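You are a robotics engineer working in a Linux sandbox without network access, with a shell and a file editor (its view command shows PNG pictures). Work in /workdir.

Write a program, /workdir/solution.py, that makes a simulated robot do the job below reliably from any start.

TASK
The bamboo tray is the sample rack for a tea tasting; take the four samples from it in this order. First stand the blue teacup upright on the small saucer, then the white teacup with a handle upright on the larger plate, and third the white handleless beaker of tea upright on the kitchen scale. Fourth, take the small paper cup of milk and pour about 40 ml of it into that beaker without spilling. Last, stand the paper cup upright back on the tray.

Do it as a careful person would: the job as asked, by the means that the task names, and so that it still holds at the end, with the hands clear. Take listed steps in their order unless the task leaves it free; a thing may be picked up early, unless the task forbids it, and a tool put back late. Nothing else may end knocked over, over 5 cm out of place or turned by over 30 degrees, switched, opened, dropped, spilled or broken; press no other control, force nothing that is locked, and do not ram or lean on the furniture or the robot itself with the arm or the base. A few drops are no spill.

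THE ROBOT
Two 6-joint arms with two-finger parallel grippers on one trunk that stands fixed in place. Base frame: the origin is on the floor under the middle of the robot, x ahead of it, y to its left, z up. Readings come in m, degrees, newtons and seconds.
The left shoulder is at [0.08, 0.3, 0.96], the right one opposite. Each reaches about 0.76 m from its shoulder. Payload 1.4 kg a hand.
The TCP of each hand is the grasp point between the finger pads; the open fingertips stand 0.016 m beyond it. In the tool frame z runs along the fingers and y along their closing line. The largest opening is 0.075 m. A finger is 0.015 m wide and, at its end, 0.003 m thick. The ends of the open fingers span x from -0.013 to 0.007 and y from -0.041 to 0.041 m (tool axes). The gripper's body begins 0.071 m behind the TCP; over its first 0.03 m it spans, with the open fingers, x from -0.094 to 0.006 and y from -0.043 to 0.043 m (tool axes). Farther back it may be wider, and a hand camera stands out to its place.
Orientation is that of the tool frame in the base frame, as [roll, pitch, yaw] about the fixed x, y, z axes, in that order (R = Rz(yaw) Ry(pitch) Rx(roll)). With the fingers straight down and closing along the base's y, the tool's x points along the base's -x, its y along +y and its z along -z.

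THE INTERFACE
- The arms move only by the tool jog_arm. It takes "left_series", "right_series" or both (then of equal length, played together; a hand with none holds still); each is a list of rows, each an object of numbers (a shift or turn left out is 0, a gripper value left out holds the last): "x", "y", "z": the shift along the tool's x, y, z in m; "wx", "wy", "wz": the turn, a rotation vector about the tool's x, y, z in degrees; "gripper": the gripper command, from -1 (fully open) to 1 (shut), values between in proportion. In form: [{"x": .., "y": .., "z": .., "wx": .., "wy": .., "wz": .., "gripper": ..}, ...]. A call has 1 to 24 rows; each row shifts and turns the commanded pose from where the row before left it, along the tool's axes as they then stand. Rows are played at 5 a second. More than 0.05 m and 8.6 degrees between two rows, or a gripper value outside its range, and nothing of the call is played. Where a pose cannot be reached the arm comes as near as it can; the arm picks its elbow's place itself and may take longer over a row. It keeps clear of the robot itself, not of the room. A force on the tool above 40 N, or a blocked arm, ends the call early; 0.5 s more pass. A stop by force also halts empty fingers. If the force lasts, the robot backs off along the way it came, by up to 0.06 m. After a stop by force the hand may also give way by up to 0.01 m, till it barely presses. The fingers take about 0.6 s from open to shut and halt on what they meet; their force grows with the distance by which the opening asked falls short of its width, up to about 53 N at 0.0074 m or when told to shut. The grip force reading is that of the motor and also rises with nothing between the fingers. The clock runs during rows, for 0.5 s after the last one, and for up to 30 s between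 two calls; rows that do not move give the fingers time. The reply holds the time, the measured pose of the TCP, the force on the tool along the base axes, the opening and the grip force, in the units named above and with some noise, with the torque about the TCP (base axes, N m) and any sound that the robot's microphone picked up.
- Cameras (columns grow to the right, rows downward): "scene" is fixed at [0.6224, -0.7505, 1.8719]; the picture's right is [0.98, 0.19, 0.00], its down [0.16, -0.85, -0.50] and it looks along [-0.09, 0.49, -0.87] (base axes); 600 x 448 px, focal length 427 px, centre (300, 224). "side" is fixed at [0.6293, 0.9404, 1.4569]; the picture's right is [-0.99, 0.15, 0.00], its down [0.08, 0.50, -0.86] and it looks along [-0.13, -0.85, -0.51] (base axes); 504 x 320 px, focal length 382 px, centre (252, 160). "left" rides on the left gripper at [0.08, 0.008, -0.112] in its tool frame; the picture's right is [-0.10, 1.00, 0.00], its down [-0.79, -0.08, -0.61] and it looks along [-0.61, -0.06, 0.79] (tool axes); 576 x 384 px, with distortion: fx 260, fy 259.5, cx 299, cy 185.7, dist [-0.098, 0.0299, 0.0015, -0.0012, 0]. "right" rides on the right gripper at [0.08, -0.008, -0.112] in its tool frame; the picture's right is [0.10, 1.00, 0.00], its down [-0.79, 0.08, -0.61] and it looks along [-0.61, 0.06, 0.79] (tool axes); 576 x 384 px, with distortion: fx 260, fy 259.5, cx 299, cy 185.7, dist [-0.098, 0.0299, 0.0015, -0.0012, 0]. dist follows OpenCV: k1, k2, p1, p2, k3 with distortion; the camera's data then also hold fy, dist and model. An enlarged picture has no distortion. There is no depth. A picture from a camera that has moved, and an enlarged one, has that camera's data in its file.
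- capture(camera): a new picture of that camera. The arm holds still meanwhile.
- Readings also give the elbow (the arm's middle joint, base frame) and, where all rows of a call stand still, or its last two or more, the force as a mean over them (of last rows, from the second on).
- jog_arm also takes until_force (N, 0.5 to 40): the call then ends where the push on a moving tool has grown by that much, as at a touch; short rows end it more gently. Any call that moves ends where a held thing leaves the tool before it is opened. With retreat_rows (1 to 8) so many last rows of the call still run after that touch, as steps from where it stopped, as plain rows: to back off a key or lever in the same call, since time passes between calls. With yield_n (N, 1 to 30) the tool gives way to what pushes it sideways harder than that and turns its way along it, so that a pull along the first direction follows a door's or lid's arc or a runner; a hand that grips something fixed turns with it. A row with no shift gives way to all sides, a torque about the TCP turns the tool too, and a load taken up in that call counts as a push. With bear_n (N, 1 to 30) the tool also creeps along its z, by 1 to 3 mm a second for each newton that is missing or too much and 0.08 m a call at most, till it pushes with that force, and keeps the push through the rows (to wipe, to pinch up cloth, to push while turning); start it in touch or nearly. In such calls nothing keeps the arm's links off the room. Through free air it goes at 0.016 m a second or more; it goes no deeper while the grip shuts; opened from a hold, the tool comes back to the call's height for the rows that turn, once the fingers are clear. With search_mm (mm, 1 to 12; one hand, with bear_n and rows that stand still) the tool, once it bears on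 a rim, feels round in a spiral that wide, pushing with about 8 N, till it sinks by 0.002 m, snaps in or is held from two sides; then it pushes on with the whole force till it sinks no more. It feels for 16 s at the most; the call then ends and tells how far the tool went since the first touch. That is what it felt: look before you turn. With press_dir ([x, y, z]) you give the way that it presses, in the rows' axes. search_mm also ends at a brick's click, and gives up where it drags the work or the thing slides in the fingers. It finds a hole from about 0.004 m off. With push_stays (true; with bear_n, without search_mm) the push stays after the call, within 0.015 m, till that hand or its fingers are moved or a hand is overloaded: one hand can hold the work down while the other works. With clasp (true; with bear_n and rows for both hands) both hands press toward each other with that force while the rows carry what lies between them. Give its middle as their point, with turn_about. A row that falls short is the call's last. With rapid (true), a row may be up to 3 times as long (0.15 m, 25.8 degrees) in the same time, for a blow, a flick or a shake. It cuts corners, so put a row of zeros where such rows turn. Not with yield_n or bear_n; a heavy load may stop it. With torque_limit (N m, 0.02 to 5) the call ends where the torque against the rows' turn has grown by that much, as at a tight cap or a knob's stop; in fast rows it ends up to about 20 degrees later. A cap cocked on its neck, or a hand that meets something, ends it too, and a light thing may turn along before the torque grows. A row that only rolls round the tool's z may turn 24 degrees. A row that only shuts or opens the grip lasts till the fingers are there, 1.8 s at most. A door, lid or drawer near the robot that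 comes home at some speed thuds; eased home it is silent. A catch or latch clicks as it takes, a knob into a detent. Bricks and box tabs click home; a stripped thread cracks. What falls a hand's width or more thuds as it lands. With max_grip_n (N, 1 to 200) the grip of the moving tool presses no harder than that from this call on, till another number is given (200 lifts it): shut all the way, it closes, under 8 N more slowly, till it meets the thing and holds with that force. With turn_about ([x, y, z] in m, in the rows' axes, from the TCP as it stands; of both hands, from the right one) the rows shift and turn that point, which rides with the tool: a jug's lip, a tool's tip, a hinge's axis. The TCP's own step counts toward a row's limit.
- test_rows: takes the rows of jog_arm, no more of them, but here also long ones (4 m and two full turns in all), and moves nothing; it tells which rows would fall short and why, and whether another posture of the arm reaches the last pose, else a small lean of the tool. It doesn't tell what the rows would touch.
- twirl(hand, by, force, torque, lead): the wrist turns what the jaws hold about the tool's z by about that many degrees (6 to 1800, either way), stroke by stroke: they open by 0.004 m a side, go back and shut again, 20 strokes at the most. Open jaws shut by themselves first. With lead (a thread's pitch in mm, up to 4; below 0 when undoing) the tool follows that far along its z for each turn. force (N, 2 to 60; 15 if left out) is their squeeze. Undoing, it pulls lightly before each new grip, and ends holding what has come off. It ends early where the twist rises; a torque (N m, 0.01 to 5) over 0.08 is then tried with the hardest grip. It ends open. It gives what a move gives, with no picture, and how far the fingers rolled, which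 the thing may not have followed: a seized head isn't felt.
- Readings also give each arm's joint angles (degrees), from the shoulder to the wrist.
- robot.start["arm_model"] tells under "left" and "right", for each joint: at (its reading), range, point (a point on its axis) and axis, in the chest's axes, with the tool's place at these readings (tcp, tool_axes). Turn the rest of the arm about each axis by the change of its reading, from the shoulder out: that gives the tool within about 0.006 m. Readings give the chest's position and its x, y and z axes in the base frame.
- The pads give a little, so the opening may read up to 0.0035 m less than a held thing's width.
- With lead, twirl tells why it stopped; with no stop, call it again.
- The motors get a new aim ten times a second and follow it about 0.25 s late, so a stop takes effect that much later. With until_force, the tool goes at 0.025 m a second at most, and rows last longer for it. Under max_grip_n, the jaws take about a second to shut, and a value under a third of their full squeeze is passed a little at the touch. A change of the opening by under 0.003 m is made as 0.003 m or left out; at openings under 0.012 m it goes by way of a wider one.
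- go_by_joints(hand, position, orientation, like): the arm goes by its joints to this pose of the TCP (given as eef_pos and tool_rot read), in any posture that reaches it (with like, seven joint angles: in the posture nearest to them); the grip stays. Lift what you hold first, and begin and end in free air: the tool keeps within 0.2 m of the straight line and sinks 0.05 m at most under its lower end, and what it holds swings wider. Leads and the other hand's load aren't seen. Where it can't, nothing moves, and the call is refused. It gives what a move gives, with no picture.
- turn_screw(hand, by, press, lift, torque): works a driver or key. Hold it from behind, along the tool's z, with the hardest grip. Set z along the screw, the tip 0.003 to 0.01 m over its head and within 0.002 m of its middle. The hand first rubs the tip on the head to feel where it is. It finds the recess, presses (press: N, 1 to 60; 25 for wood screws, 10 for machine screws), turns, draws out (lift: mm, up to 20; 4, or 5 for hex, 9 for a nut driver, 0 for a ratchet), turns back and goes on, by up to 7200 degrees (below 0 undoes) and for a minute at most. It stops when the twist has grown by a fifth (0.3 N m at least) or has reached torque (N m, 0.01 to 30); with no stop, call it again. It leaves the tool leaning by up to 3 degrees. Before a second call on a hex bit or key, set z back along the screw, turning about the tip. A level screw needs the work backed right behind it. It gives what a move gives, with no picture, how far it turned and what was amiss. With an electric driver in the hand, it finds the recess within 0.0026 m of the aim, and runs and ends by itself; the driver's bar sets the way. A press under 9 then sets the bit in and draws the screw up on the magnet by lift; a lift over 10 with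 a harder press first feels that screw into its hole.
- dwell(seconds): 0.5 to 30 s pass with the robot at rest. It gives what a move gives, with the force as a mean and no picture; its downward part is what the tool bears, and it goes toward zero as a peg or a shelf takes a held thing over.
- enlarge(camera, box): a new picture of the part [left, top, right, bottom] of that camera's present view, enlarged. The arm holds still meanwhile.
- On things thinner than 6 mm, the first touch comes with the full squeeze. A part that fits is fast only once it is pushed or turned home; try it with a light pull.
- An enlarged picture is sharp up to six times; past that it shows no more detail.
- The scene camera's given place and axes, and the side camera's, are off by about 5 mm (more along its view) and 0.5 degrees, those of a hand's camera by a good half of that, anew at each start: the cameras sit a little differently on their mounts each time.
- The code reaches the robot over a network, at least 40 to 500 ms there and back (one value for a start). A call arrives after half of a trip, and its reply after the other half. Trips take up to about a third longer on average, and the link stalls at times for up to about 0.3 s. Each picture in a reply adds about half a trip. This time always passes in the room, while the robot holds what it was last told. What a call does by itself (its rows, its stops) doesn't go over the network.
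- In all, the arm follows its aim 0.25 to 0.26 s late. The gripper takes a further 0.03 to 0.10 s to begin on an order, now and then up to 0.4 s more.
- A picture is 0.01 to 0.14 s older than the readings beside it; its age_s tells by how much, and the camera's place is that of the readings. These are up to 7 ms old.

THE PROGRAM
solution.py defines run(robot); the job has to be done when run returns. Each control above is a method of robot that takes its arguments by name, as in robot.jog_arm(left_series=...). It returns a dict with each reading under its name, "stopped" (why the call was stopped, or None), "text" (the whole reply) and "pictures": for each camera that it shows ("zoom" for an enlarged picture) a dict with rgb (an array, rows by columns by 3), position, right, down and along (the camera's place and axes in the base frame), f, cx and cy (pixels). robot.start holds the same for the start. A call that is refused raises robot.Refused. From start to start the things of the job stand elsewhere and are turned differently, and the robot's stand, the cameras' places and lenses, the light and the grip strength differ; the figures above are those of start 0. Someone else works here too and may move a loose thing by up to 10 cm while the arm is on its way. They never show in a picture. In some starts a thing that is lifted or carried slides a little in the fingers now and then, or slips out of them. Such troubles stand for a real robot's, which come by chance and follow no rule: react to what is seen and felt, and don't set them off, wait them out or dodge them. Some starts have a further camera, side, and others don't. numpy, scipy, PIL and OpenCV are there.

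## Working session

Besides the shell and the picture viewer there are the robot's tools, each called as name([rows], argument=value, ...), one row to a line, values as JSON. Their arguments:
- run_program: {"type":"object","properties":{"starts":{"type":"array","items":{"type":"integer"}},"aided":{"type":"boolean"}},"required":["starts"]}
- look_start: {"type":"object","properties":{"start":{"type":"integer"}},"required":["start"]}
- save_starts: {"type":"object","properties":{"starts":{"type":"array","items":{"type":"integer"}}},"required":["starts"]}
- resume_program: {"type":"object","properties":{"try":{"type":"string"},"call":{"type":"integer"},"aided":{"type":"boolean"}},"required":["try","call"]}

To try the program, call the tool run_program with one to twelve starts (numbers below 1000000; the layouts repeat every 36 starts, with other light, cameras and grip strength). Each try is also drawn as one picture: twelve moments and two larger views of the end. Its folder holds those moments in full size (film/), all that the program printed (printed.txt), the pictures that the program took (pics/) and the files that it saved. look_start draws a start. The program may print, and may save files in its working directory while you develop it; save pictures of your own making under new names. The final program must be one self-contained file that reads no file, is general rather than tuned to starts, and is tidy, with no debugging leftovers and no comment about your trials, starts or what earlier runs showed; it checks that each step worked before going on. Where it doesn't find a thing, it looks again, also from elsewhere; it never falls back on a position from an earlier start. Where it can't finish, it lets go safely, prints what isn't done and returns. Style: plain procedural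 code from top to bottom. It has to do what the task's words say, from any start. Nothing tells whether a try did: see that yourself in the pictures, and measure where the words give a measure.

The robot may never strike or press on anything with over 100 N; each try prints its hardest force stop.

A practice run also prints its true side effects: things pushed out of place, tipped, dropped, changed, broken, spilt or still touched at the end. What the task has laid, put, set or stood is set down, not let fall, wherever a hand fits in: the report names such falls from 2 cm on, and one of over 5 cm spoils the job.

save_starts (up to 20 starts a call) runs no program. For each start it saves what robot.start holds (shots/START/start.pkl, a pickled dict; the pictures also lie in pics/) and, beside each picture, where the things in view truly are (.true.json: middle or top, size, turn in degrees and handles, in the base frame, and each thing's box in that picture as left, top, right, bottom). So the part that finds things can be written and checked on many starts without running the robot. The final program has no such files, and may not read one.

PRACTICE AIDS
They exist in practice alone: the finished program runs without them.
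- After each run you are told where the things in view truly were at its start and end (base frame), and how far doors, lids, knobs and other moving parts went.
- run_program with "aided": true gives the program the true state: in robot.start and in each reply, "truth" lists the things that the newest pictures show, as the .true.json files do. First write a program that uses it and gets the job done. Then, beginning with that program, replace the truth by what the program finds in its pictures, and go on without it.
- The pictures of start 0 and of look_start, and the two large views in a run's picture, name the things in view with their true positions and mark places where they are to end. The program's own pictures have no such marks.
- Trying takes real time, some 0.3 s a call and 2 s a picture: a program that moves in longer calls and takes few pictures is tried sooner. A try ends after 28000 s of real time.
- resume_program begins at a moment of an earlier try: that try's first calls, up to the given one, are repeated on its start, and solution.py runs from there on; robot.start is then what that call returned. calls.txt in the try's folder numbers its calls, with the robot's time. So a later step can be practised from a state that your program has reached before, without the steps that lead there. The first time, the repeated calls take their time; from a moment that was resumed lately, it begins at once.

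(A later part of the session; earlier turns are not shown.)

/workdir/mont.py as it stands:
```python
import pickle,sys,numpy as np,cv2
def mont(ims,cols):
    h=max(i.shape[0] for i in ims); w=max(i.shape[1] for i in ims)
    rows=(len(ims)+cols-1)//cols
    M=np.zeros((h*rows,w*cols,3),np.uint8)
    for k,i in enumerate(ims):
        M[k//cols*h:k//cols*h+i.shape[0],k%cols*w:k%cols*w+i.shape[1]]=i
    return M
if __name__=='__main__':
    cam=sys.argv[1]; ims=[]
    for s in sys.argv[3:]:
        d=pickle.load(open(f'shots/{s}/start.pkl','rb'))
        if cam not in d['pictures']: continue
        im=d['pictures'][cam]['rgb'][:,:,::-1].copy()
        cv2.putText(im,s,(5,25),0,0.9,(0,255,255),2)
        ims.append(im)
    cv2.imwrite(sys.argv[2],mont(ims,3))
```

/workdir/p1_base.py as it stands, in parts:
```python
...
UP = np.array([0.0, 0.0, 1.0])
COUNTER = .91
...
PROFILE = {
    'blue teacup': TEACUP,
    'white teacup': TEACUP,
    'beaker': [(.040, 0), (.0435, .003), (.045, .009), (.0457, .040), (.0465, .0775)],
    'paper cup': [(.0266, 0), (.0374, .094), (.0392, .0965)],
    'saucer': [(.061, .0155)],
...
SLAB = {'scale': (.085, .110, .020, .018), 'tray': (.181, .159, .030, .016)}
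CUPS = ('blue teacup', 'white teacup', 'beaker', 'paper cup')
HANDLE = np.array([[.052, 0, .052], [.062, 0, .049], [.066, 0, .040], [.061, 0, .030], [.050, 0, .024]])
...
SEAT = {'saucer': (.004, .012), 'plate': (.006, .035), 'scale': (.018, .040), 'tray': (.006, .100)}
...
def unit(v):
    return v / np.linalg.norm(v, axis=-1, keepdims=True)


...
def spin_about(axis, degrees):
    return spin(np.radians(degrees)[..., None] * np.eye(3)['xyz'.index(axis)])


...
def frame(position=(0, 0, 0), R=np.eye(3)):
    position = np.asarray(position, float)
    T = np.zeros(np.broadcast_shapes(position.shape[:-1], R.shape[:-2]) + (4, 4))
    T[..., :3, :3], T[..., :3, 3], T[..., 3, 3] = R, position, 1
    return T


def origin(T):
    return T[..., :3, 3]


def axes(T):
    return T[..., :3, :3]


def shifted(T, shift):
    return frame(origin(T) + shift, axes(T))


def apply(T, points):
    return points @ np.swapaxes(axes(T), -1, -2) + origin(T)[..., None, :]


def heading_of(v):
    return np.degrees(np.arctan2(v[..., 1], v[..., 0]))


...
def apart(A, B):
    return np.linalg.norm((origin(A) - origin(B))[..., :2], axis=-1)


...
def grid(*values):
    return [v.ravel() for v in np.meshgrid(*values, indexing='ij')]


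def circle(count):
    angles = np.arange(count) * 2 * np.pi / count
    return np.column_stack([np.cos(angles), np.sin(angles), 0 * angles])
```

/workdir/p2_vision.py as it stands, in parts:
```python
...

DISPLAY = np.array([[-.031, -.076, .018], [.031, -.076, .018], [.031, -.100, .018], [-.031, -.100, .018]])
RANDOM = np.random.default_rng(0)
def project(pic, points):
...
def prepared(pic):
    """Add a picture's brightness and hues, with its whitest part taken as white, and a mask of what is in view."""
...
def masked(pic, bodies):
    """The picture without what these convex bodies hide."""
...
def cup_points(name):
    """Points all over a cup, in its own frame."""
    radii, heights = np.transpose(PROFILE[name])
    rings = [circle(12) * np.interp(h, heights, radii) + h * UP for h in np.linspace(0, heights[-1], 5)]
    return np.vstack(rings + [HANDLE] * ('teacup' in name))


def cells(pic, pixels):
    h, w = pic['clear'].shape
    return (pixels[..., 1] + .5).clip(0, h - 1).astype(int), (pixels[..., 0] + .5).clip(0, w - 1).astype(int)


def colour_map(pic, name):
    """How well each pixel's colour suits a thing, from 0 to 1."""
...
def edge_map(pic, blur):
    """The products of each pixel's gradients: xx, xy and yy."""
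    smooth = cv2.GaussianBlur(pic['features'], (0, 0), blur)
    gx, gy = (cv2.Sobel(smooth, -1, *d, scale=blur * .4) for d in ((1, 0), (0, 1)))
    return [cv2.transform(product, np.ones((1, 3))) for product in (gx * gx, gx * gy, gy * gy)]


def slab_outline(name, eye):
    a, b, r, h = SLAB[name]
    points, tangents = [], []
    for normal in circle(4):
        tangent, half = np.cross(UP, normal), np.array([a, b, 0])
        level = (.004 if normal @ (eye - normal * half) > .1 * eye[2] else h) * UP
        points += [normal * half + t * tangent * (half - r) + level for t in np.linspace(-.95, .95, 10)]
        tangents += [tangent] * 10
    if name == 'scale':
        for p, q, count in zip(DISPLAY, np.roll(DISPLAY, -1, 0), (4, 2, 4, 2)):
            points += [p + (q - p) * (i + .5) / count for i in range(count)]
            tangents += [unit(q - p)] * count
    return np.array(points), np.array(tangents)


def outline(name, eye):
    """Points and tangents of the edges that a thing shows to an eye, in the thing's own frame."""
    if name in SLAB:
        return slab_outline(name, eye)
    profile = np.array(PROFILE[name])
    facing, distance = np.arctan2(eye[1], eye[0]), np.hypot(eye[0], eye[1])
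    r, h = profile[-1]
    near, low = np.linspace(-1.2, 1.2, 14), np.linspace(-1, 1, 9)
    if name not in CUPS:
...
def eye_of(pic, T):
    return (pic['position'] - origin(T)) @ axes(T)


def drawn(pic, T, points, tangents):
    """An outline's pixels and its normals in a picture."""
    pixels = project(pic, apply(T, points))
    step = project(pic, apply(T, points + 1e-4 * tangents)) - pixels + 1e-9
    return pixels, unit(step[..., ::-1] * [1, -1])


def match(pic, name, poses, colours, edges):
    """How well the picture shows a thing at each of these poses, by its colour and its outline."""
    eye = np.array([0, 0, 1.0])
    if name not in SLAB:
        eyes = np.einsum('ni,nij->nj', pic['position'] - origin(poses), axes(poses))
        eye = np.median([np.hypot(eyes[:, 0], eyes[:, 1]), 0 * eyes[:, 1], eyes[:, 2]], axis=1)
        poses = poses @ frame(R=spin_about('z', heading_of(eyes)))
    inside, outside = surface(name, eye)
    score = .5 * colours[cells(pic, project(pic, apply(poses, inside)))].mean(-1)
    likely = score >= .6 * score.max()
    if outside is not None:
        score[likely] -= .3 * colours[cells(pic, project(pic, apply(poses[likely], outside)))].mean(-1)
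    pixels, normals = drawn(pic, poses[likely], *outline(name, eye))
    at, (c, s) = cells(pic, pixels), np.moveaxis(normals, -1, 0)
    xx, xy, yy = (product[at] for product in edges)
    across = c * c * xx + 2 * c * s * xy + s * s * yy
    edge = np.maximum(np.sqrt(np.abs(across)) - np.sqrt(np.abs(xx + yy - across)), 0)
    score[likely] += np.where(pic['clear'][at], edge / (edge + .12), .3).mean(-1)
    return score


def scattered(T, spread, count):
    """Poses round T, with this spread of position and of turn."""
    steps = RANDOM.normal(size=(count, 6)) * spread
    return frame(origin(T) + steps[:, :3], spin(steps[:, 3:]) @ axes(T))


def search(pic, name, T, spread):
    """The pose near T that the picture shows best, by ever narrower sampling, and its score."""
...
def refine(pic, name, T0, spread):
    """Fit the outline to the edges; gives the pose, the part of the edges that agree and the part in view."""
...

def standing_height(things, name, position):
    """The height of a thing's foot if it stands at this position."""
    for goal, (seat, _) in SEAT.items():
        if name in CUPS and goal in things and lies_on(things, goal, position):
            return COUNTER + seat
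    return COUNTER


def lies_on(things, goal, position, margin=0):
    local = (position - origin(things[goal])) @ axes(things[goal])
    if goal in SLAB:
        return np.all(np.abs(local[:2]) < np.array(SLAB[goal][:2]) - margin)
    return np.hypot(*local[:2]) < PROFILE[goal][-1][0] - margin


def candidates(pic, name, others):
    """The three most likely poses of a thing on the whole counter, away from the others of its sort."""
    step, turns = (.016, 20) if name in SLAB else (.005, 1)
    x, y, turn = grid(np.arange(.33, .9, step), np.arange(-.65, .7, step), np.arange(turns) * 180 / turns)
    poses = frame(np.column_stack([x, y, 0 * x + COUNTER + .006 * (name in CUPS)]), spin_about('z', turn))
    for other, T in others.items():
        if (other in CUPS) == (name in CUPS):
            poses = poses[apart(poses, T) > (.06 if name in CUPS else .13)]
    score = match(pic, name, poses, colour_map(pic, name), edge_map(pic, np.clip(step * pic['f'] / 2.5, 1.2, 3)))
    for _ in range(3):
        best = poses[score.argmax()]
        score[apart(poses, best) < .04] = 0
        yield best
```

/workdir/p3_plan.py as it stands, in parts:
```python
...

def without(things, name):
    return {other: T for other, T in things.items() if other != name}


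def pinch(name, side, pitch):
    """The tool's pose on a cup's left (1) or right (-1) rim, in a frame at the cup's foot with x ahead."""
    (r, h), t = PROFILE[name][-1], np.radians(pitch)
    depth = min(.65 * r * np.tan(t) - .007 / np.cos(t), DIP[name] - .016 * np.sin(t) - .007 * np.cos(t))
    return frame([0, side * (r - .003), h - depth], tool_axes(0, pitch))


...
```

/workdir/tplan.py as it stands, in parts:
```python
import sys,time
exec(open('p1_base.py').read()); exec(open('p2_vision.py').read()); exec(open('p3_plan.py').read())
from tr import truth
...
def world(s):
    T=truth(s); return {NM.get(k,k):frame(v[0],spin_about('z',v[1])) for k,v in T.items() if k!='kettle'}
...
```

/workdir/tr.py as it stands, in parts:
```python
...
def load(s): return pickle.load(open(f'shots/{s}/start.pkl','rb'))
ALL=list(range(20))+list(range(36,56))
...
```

```bash
cd /workdir && cat > t1.py <<'E'
from tplan import *
from tr import *
from mont import mont
import json
def loadpic(f):
    j=json.load(open(f[:-4]+'.json')); j={k:(np.array(v) if isinstance(v,list) else v) for k,v in j.items()}; j['rgb']=cv2.imread(f)[:,:,::-1].copy(); return j
if __name__=='__main__':
  ims=[]
  for s,name in [(0,'plate'),(2,'plate'),(7,'plate'),(1,'plate'),(0,'scale'),(2,'scale'),(3,'scale'),(8,'scale')]:
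    pic=prepared(load(s)['pictures']['scene']); th=world(s); T=th[name]
    sp=np.array([.008,.008,1e-4,0,0,.06*(name in SLAB)])
    T,m=search(pic,name,T,sp); T,q,seen=refine(pic,name,T,sp); print(s,name,m,q)
    c=project(pic,origin(T)); x0,y0=(c-[75,75]).astype(int).clip(0)
    im=cv2.resize(pic['rgb'][y0:y0+150,x0:x0+150,::-1],None,fx=3,fy=3,interpolation=cv2.INTER_CUBIC)
    px,_=drawn(pic,T,*outline(name,eye_of(pic,T)))
    for u in (px-[x0,y0]+.5)*3: cv2.circle(im,tuple(u.astype(int)),1,(0,0,255),-1)
    ims.append(im)
  z=loadpic('runs/006_start0/pics/058_zoom.png'); print({k:v for k,v in z.items() if k!='rgb'})
  z=prepared(z); T=world(0)['scale']; name='scale'; sp=np.array([.008,.008,.005,0,0,.06])
  T,m=search(z,name,T,sp); T,q,seen=refine(z,name,T,sp); print(m,q,origin(T))
  im=z['rgb'][:,:,::-1].copy(); px,_=drawn(z,T,*outline(name,eye_of(z,T)))
  for u in px+.5: cv2.circle(im,tuple(u.astype(int)),1,(0,0,255),-1)
  cv2.imwrite('v/a.png',mont(ims,4)); cv2.imwrite('v/b.png',cv2.resize(im,None,fx=2,fy=2))
E
python3 t1.py
```

```text
0 plate 1.3565578227385346 0.6875
2 plate 1.2410762013747465 0.5208333333333334
7 plate 1.371441956839435 1.0
1 plate 1.2728234548305624 0.7708333333333334
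0 scale 1.2025205937330932 0.8076923076923077
2 scale 1.3403183494787057 0.9615384615384616
3 scale 1.3081563517432468 0.5769230769230769
8 scale 1.2608089386182324 0.6153846153846154
{'position': array([ 0.6224, -0.7505,  1.8719]), 'right': array([0.982 , 0.1889, 0.    ]), 'down': array([ 0.1637, -0.8508, -0.4993]), 'along': array([-0.0943,  0.4903, -0.8664]), 'f': 2564.3, 'cx': -144.0, 'cy': 1127.0, 'age_s': 0.096}
1.092841588232271 0.8076923076923077 [0.65223876 0.38310639 0.91708711]
```

View /workdir/v/a.png

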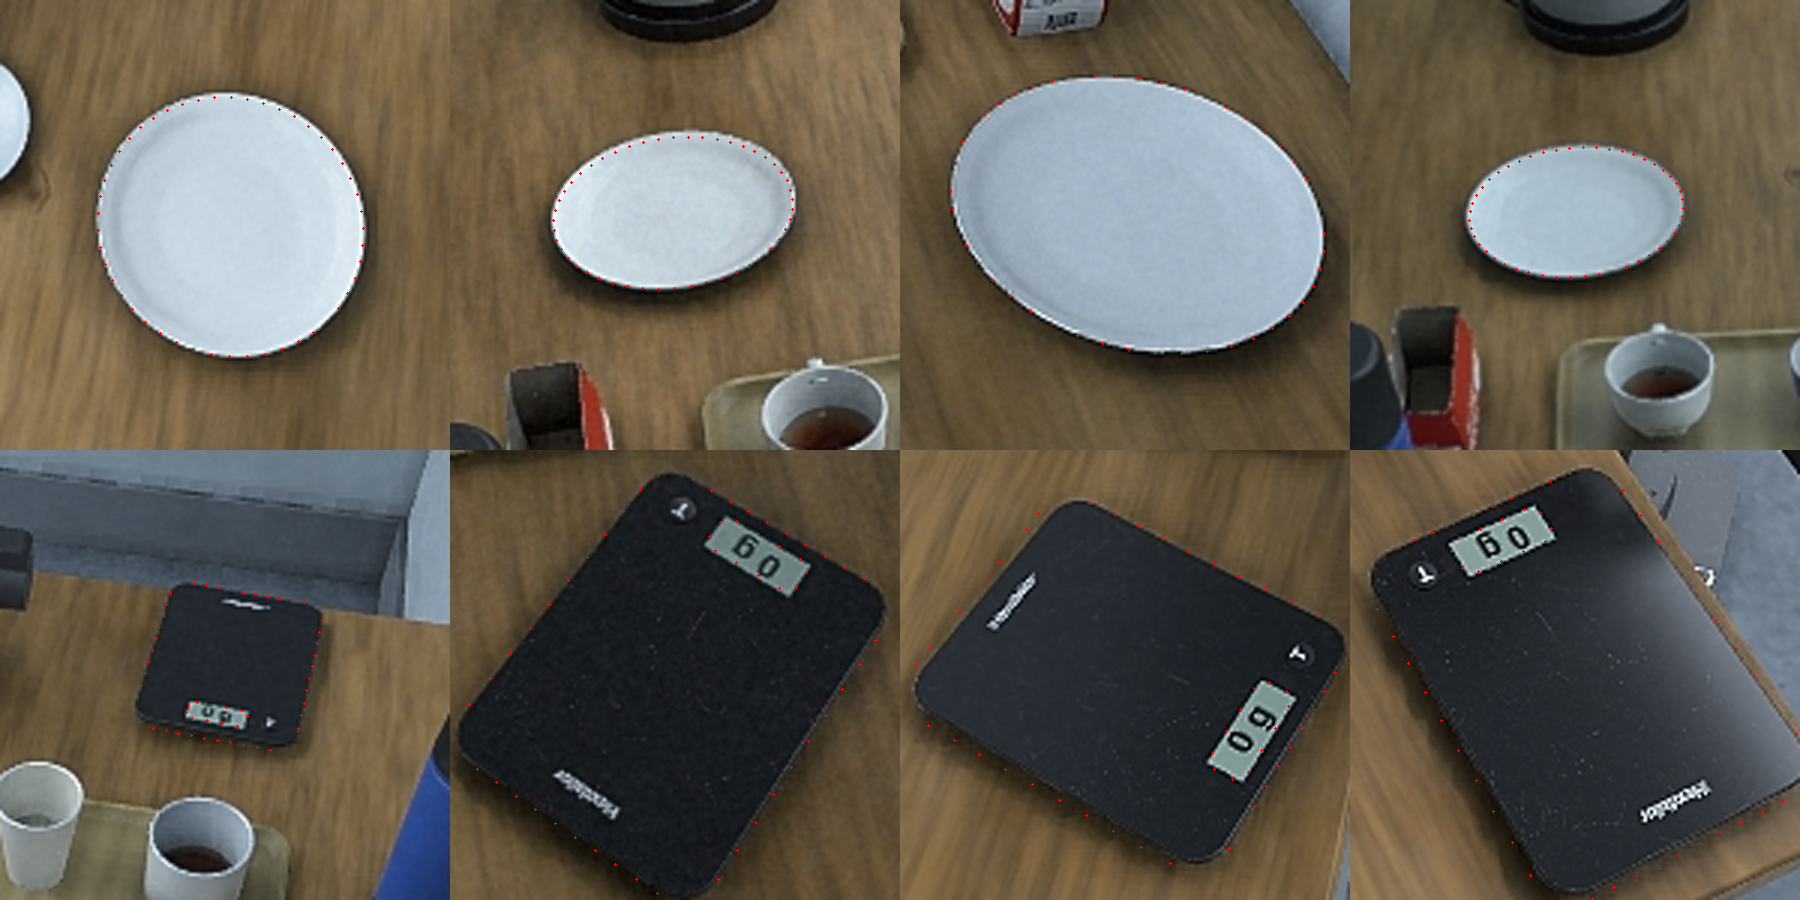

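View /workdir/v/b.png

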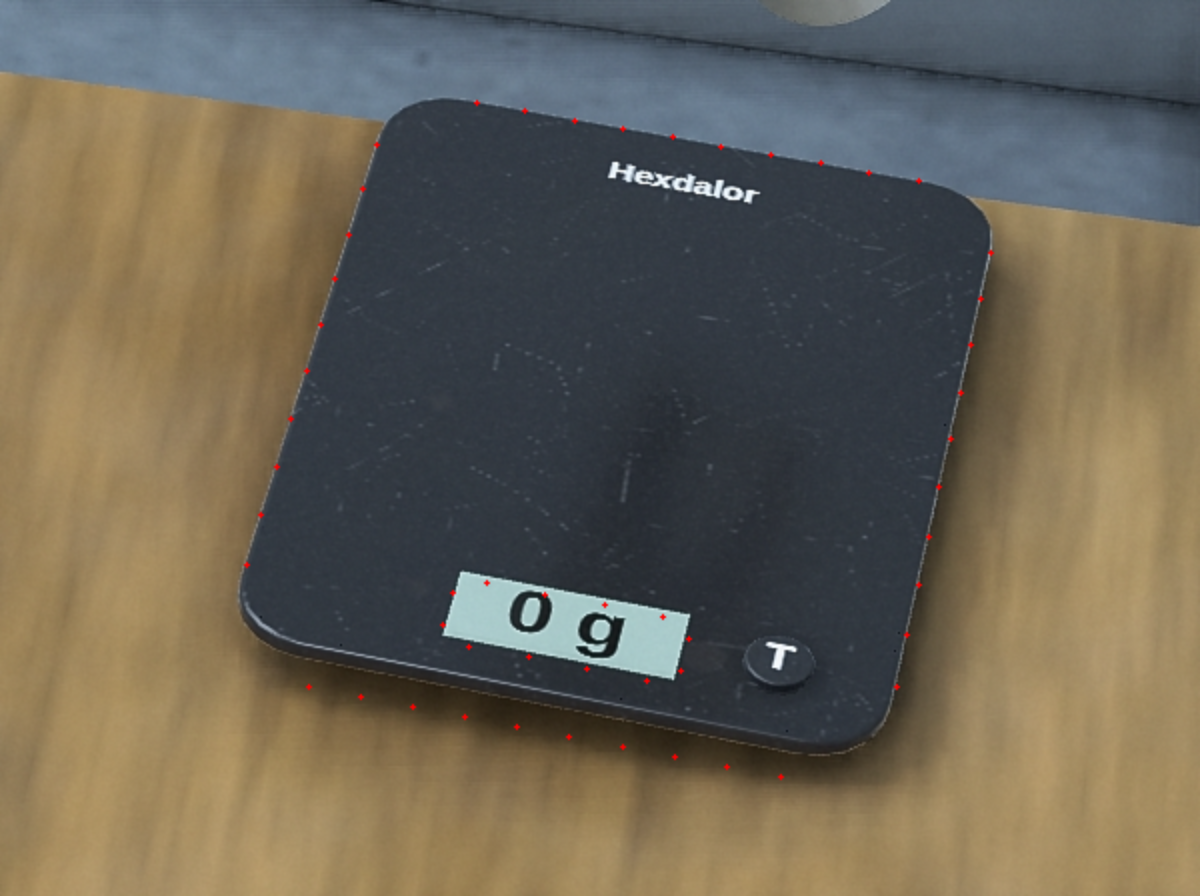

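```bash
cd /workdir
python3 - <<'E'
s=open('p2_vision.py').read()
def rep(a,b,new):
    global s
    i=s.index(a); j=s.index(b,i) if b else len(s); s=s[:i]+new+s[j:]
s=s.replace("[[-.031, -.076, .018], [.031, -.076, .018], [.031, -.100, .018], [-.031, -.100, .018]]","[[-.031, -.074, .018], [.031, -.074, .018], [.031, -.098, .018], [-.031, -.098, .018]]")
rep('def slab_outline(','def outline(','''def slab_outline(name):
    a, b, r, h = SLAB[name]
    points, tangents = [], []
    for normal in circle(4):
        tangent, half = np.cross(UP, normal), np.array([a, b, 0])
        points += [normal * half + t * tangent * (half - r) + (h - .002) * UP for t in np.linspace(-.95, .95, 10)]
        tangents += [tangent] * 10
    if name == 'scale':
        for p, q, count in zip(DISPLAY, np.roll(DISPLAY, -1, 0), (4, 2, 4, 2)):
            points += [p + (q - p) * (i + .5) / count for i in range(count)]
            tangents += [unit(q - p)] * count
    return np.array(points), np.array(tangents)


''')
s=s.replace("slab_outline(name, eye)","slab_outline(name)")
s=s.replace('''    eye = np.array([0, 0, 1.0])
    if name not in SLAB:
        eyes = np.einsum('ni,nij->nj', pic['position'] - origin(poses), axes(poses))
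        eye = np.median([np.hypot(eyes[:, 0], eyes[:, 1]), 0 * eyes[:, 1], eyes[:, 2]], axis=1)
        poses''','''    eyes = np.einsum('ni,nij->nj', pic['position'] - origin(poses), axes(poses))
    eye = np.median([np.hypot(eyes[:, 0], eyes[:, 1]), 0 * eyes[:, 1], eyes[:, 2]], axis=1)
    if name not in SLAB:
        poses''')
rep('def standing_height(',None,'''def lies_on(things, goal, position, margin=0):
    local = (position - origin(things[goal])) @ axes(things[goal])
    if goal in SLAB:
        return np.all(np.abs(local[:2]) < np.array(SLAB[goal][:2]) - margin)
    return np.hypot(*local[:2]) < PROFILE[goal][-1][0] - margin


def standing(pic, things, name, T):
    """Slide a pose along the line of sight until the thing stands on whatever lies under it."""
    top = (SLAB.get(name) or PROFILE[name][-1])[-1]
    sight = origin(T) + top * UP - pic['position']
    for goal, (seat, _) in SEAT.items():
        seated = shifted(T, sight * (COUNTER + seat - T[2, 3]) / sight[2])
        if name in CUPS and goal in things and lies_on(things, goal, origin(seated)):
            return seated
    return shifted(T, sight * (COUNTER - T[2, 3]) / sight[2])


def locate(pic, things, name, T):
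    """The score and the pose of a standing thing near T; the score is 0 if the picture doesn't show it there."""
    spread = np.array([.008, .008, .001, 0, 0, .06 * (name in SLAB)])
    T, score = search(pic, name, T, spread)
    T, agreement, seen = refine(pic, name, T, spread + [0, 0, .008, 0, 0, 0])
    sure = agreement > .6 and seen > .35 and score > .45 + (.2 if name == 'tray' else .4) * seen
    return (score + agreement / 2) * sure, standing(pic, things, name, T)


def candidates(pic, name, others):
    """The most likely poses of a thing on the whole counter, away from the others of its sort."""
    step, turns = (.016, 20) if name in SLAB else (.005, 1)
    x, y, turn = grid(np.arange(.33, .9, step), np.arange(-.65, .7, step), np.arange(turns) * 180 / turns)
    poses = frame(np.column_stack([x, y, 0 * x + COUNTER + .006 * (name in CUPS)]), spin_about('z', turn))
    for other, T in others.items():
        if (other in CUPS) == (name in CUPS):
            poses = poses[apart(poses, T) > (.06 if name in CUPS else .13)]
    score = match(pic, name, poses, colour_map(pic, name), edge_map(pic, np.clip(step * pic['f'] / 2.5, 1.2, 3)))
    for _ in range(2 if name in SLAB else 3):
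        best = poses[score.argmax()]
        score[apart(poses, best) < .04] = 0
        for turn in {'scale': (0, 180), 'tray': (0, 90)}.get(name, (0,)):
            yield best @ frame(R=spin_about('z', turn))


def cup_bodies(things):
    return [apply(T, cup_points(name)[:60]) for name, T in things.items() if name in CUPS]


def find(pic, known, name):
    """Search a whole picture for a thing; a teacup's x axis is turned to its handle."""
    score, T = max((locate(pic, known, name, T) for T in candidates(pic, name, known)), key=lambda fit: fit[0])
    if score and 'teacup' in name:
        pic = masked(pic, cup_bodies({**known, name: T}))
        turned = T @ frame(R=spin_about('z', np.arange(0, 360, 5)))
        T = turned[colour_map(pic, name)[cells(pic, project(pic, apply(turned, HANDLE)))].sum(1).argmax()]
    return T if score else None


def recognise(pic, things, names):
    """Update these things from a picture, each where it last stood or else anywhere; gives those not seen."""
    def view(name):
        return pic if name in CUPS else masked(pic, cup_bodies(things))

    lost = []
    for name in names:
        score, T = locate(view(name), things, name, things[name]) if name in things else (0, None)
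        if score:
            things[name] = T
        else:
            lost.append(name)
    for name in list(lost):
        T = find(view(name), {other: T for other, T in things.items() if other not in lost}, name)
        if T is not None:
            things[name] = T
            lost.remove(name)
    for name in set(names) - set(lost):
        things[name] = standing(pic, things, name, things[name])
    return lost

''')
open('p2_vision.py','w').write(s)
s=open('p1_base.py').read()
s=s.replace("CUPS = ('blue teacup', 'white teacup', 'beaker', 'paper cup')","CUPS = ('blue teacup', 'beaker', 'white teacup', 'paper cup')\nTHINGS = CUPS + ('plate', 'saucer', 'tray', 'scale')")
open('p1_base.py','w').write(s)
E
cat > tdet.py <<'E'
import sys,time,os
os.environ['OPENBLAS_NUM_THREADS']='1'
from tplan import *
from tr import *
from multiprocessing import Pool
cv2.setNumThreads(1)
cam=sys.argv[1]; starts=[int(a) for a in sys.argv[2:]] or ALL
def one(s):
    pic=prepared(load(s)['pictures'][cam]); th=world(s); found={}; t0=time.time(); out={}
    lost=recognise(pic,found,THINGS); t1=time.time()
    for name in THINGS:
        if name in lost: out[name]=(np.array([np.nan]*2),[np.nan]*3,0); continue
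        T=found[name]; v=pic if name in CUPS else masked(pic,cup_bodies(found)); sp=np.array([.008,.008,.001,0,0,.06*(name in SLAB)])
        T2,m=search(v,name,T,sp); _,q,seen=refine(v,name,T2,sp+[0,0,.008,0,0,0])
        per=180 if name=='tray' else 360
        out[name]=((origin(T)-origin(th[name]))[:2]*1000,[m,q,seen],(heading_of(T[:3,0])-heading_of(th[name][:3,0])+per/2)%per-per/2)
    return out,t1-t0
R=Pool(2).map(one,starts); print('time',np.mean([r[1] for r in R])); R=[r[0] for r in R]
common=np.nanmedian([[r[k][0] for k in r] for r in R],1)
for k in R[0]:
    e=np.linalg.norm(np.array([r[k][0] for r in R])-common,axis=1); q=np.array([r[k][1] for r in R])
    print(f'{k:13s} err',np.nanpercentile(e,[50,90,100]).round(1),'m',np.nanpercentile(q[:,0],[0,10,50]).round(2),'q',np.nanpercentile(q[:,1],[0,10,50]).round(2),
      'lost',[s for s,x in zip(starts,e) if x!=x],'bad',[(s,round(x)) for s,x in zip(starts,e) if x>22], [(s,round(r[k][2])) for s,r in zip(starts,R) if abs(r[k][2])>(3 if k in SLAB else 15)] if k in SLAB or 'tea' in k else '')
E
timeout 280 python3 tdet.py scene; timeout 280 python3 tdet.py side | cut -c1-420
```

```text
time 3.3313907623291015
blue teacup   err [1.8 5.2 6.6] m [1.1  1.17 1.22] q [0.77 0.8  0.88] lost [] bad [] [(1, 165), (2, -50), (3, -25), (5, -50), (7, 150), (8, -55), (10, 20), (12, 140), (19, 160), (37, 140), (39, 145), (42, -180), (43, 140), (44, 145), (45, -30), (46, 175), (50, 150)]
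beaker        err [1.4 3.4 4.3] m [1.19 1.21 1.26] q [0.77 0.82 0.96] lost [] bad [] 
white teacup  err [1.  3.5 3.8] m [1.13 1.18 1.23] q [0.84 0.89 0.93] lost [] bad [] [(1, 120), (2, 115), (3, -160), (5, 100), (8, 105), (12, 135), (19, 115), (37, 125), (39, 130), (42, -170), (43, 130), (44, 110), (45, 120), (46, 125), (50, 130)]
paper cup     err [2.  4.4 6. ] m [0.92 1.13 1.19] q [0.64 0.75 0.89] lost [] bad [] 
plate         err [ 3.1  7.3 11.8] m [1.28 1.29 1.36] q [0.54 1.   1.  ] lost [] bad [] 
saucer        err [ 4.   8.  14.1] m [0.91 1.13 1.34] q [0.67 0.84 1.  ] lost [] bad [] 
tray          err [ 1.8  5.1 27.2] m [0.79 0.97 1.04] q [0.65 0.89 1.  ] lost [] bad [(52, 27)] [(52, -90)]
scale         err [ 4.3 10.3 14.3] m [1.09 1.13 1.31] q [0.92 0.94 1.  ] lost [] bad [] []
time 3.0735632181167603
blue teacup   err [408.6 590.8 684.2] m [0.95 0.97 1.  ] q [0.59 0.59 0.67] lost [0, 1, 2, 3, 4, 6, 7, 8, 9, 10, 11, 13, 14, 16, 17, 36, 37, 38, 39, 40, 42, 45, 47, 49, 50, 51, 53, 54, 55] bad [(12, 546), (15, 565), (18, 591), (19, 402), (41, 684), (44, 365), (46, 409), (48, 585)] [(5, 145), (12, 115), (15, 90), (18, 90), (19, 135), (41, -95), (43, 130), (44, 140), (46, 150), (48, -105), (52, 120)]
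beaker        err [ 1.1  5.2 15.8] m [1.08 1.1  1.14] q [0.86 0.88 0.91] lost [] bad [] 
white teacup  err [  5.5 195.6 310.7] m [0.92 0.99 1.07] q [0.54 0.67 0.77] lost [] bad [(3, 307), (6, 151), (9, 151), (14, 232), (18, 311), (19, 192), (41, 270), (49, 152)] [(0, -120), (1, -120), (2, 135), (3, -100), (4, 145), (5, 135), (6, 135), (7, 130), (8, -130), (9, -125), (10, 135), (11, 130), (12, 135), (13, 120), (14, 100), (15, 115), (16, 130), (17, 140), (18, -105), (19, -90), (36, 130), (37, 130), (38, 13
paper cup     err [  7.7  11.9 180. ] m [0.96 1.   1.06] q [0.63 0.7  0.84] lost [] bad [(3, 180)] 
plate         err [  4.   12.2 354.9] m [0.74 1.02 1.24] q [0.64 0.86 1.  ] lost [7, 18, 43, 48] bad [(41, 355)] 
saucer        err [  5.4  12.1 157.2] m [0.66 0.86 1.07] q [0.62 0.79 0.98] lost [17, 19] bad [(41, 157)] 
tray          err [ 6.5 35.1 70. ] m [0.78 0.83 0.93] q [0.56 0.78 0.87] lost [] bad [(3, 25), (10, 37), (11, 31), (12, 29), (15, 32), (16, 27), (18, 70), (19, 35), (36, 26), (38, 30), (40, 27), (41, 23), (42, 37), (43, 33), (44, 27), (48, 30), (50, 41), (54, 32)] [(3, 89), (10, -90), (11, -89), (12, -90), (15, -90), (16, 90), (18, -90), (19, 90), (36, 90), (38, -90), (40, 90), (41, -89), (42, 89), (43, -90), (44, 89
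scale         err [   3.5   11.3 1036. ] m [0.86 1.   1.15] q [0.65 0.9  0.98] lost [] bad [(18, 25), (42, 1036)] [(5, -80), (42, -108)]
```

```bash
cd /workdir && python3 - <<'E'
s=open('p2_vision.py').read()
def rep(a,b,new):
    global s
    i=s.index(a); j=s.index(b,i) if b else len(s); s=s[:i]+new+s[j:]
rep('    pixels, normals = drawn(pic, poses[likely]','def scattered(','''    score[likely] += edge_strength(pic, edges, *drawn(pic, poses[likely], *outline(name, eye))).mean(-1)
    return score


''')
s=s.replace('def match(','''def edge_strength(pic, edges, pixels, normals):
    """How clearly an edge with these normals runs through these pixels, from 0 to 1."""
    at, (c, s) = cells(pic, pixels), np.moveaxis(normals, -1, 0)
    xx, xy, yy = (product[at] for product in edges)
    across = c * c * xx + 2 * c * s * xy + s * s * yy
    edge = np.maximum(np.sqrt(np.abs(across)) - np.sqrt(np.abs(xx + yy - across)), 0)
    return np.where(pic['clear'][at], edge / (edge + .12), .3)


def match(''')
rep('def candidates(',None,'''def find(pic, known, name, last):
    """Search the counter for a thing, clear of the known ones and not far from where it last was, if it has been."""
    step, turns = (.016, 20) if name in SLAB else (.005, 1)
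    x, y, turn = grid(np.arange(.33, .9, step), np.arange(-.65, .7, step), np.arange(turns) * 180 / turns)
    poses = frame(np.column_stack([x, y, 0 * x + COUNTER + .006 * (name in CUPS)]), spin_about('z', turn))
    if last is not None:
        poses = poses[apart(poses, last) < .15]
    for other, T in known.items():
        if (other in CUPS) == (name in CUPS):
            poses = poses[apart(poses, T) > (.06 if name in CUPS else .13)]
    score = match(pic, name, poses, colour_map(pic, name), edge_map(pic, np.clip(step * pic['f'] / 2.5, 1.2, 3)))
    fits = []
    for _ in range(3):
        best = poses[score.argmax()]
        score[apart(poses, best) < .03] = 0
        for turn in {'scale': (0, 180), 'tray': (0, 90)}.get(name, (0,)):
            fits.append(locate(pic, known, name, best @ frame(R=spin_about('z', turn))))
    return max(fits, key=lambda fit: fit[0])


def cup_bodies(things):
    return [apply(T, cup_points(name)[:60]) for name, T in things.items() if name in CUPS]


def without(things, *names):
    return {name: T for name, T in things.items() if name not in names}


def turned_to_handle(pic, things, name):
    """A teacup's pose with its x axis towards the handle."""
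    T, pic = things[name], masked(pic, cup_bodies(without(things, name)))
    turned = T @ frame(R=spin_about('z', np.arange(0, 360, 3)))
    pixels, normals = drawn(pic, turned, HANDLE, np.gradient(HANDLE, axis=0))
    half = .0045 * pic['f'] / np.linalg.norm(origin(T) - pic['position'])
    edges, at = edge_map(pic, max(.8, half / 4)), cells(pic, pixels)
    sides = np.minimum(*(edge_strength(pic, edges, pixels + side * half * normals, normals) for side in (-1, 1)))
    score = colour_map(pic, name)[at] * (sides + .15) - .18
    behind = turned[:, :2, 0] @ (pic['position'] - origin(T))[:2] < 0
    hidden = ~masked(pic, cup_bodies({name: T}))['clear'][at] & behind[:, None]
    return turned[np.where(hidden, 0, score).sum(1).argmax()]


def recognise(pic, things, names):
    """Update these things from a picture, each where it last stood or else elsewhere; gives those not seen."""
    lost = []
    for name in names:
        view = pic if name in CUPS else masked(pic, cup_bodies(things))
        score, T = locate(view, things, name, things[name]) if name in things else (0, None)
        if score:
            things[name] = T
        else:
            lost.append(name)
    for name in list(lost):
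        known = without(things, *lost)
        score, T = find(masked(pic, cup_bodies(known)), known, name, things.get(name))
        if score:
            things[name] = T
            lost.remove(name)
    for name in set(names) - set(lost):
        things[name] = standing(pic, things, name, things[name])
    return lost

''')
open('p2_vision.py','w').write(s)
p=open('p3_plan.py').read()
i=p.index('def without'); j=p.index('def pinch(')
open('p3_plan.py','w').write(p[:i]+p[j:])
t=open('tdet.py').read().replace("    for name in THINGS:\n","    for name in THINGS:\n        if 'tea' in name and name not in lost: found[name]=turned_to_handle(pic,found,name)\n")
open('tdet.py','w').write(t)
E
timeout 280 python3 tdet.py scene
```

```text
time 4.262855577468872
blue teacup   err [1.8 5.3 6.6] m [1.1  1.17 1.22] q [0.77 0.8  0.87] lost [] bad [] [(1, -45), (2, -45), (3, -21), (5, -51), (8, -54), (9, -24), (10, 18), (19, -51), (37, -63), (39, -63), (42, -24), (44, -57), (46, -39), (50, -51), (51, 30)]
beaker        err [1.4 3.4 4.4] m [1.19 1.21 1.26] q [0.77 0.82 0.96] lost [] bad [] 
white teacup  err [1.  3.5 3.8] m [1.13 1.18 1.23] q [0.84 0.89 0.93] lost [] bad [] [(1, -42), (2, -15), (3, -18), (5, 129), (19, -39), (37, 123), (39, -177), (42, -138), (44, 123), (46, -27), (50, -45)]
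paper cup     err [2.  4.5 5.2] m [0.92 1.13 1.19] q [0.63 0.75 0.89] lost [] bad [] 
plate         err [ 3.1  8.3 11.8] m [1.27 1.29 1.36] q [0.54 0.96 1.  ] lost [] bad [] 
saucer        err [ 4.1  8.  14.2] m [0.91 1.13 1.34] q [0.67 0.84 1.  ] lost [] bad [] 
tray          err [ 1.8  5.  27.2] m [0.79 0.97 1.04] q [0.8  0.89 1.  ] lost [] bad [(52, 27)] [(52, -90)]
scale         err [ 4.4 10.3 14.4] m [1.1  1.13 1.3 ] q [0.92 0.94 1.  ] lost [] bad [] []
```

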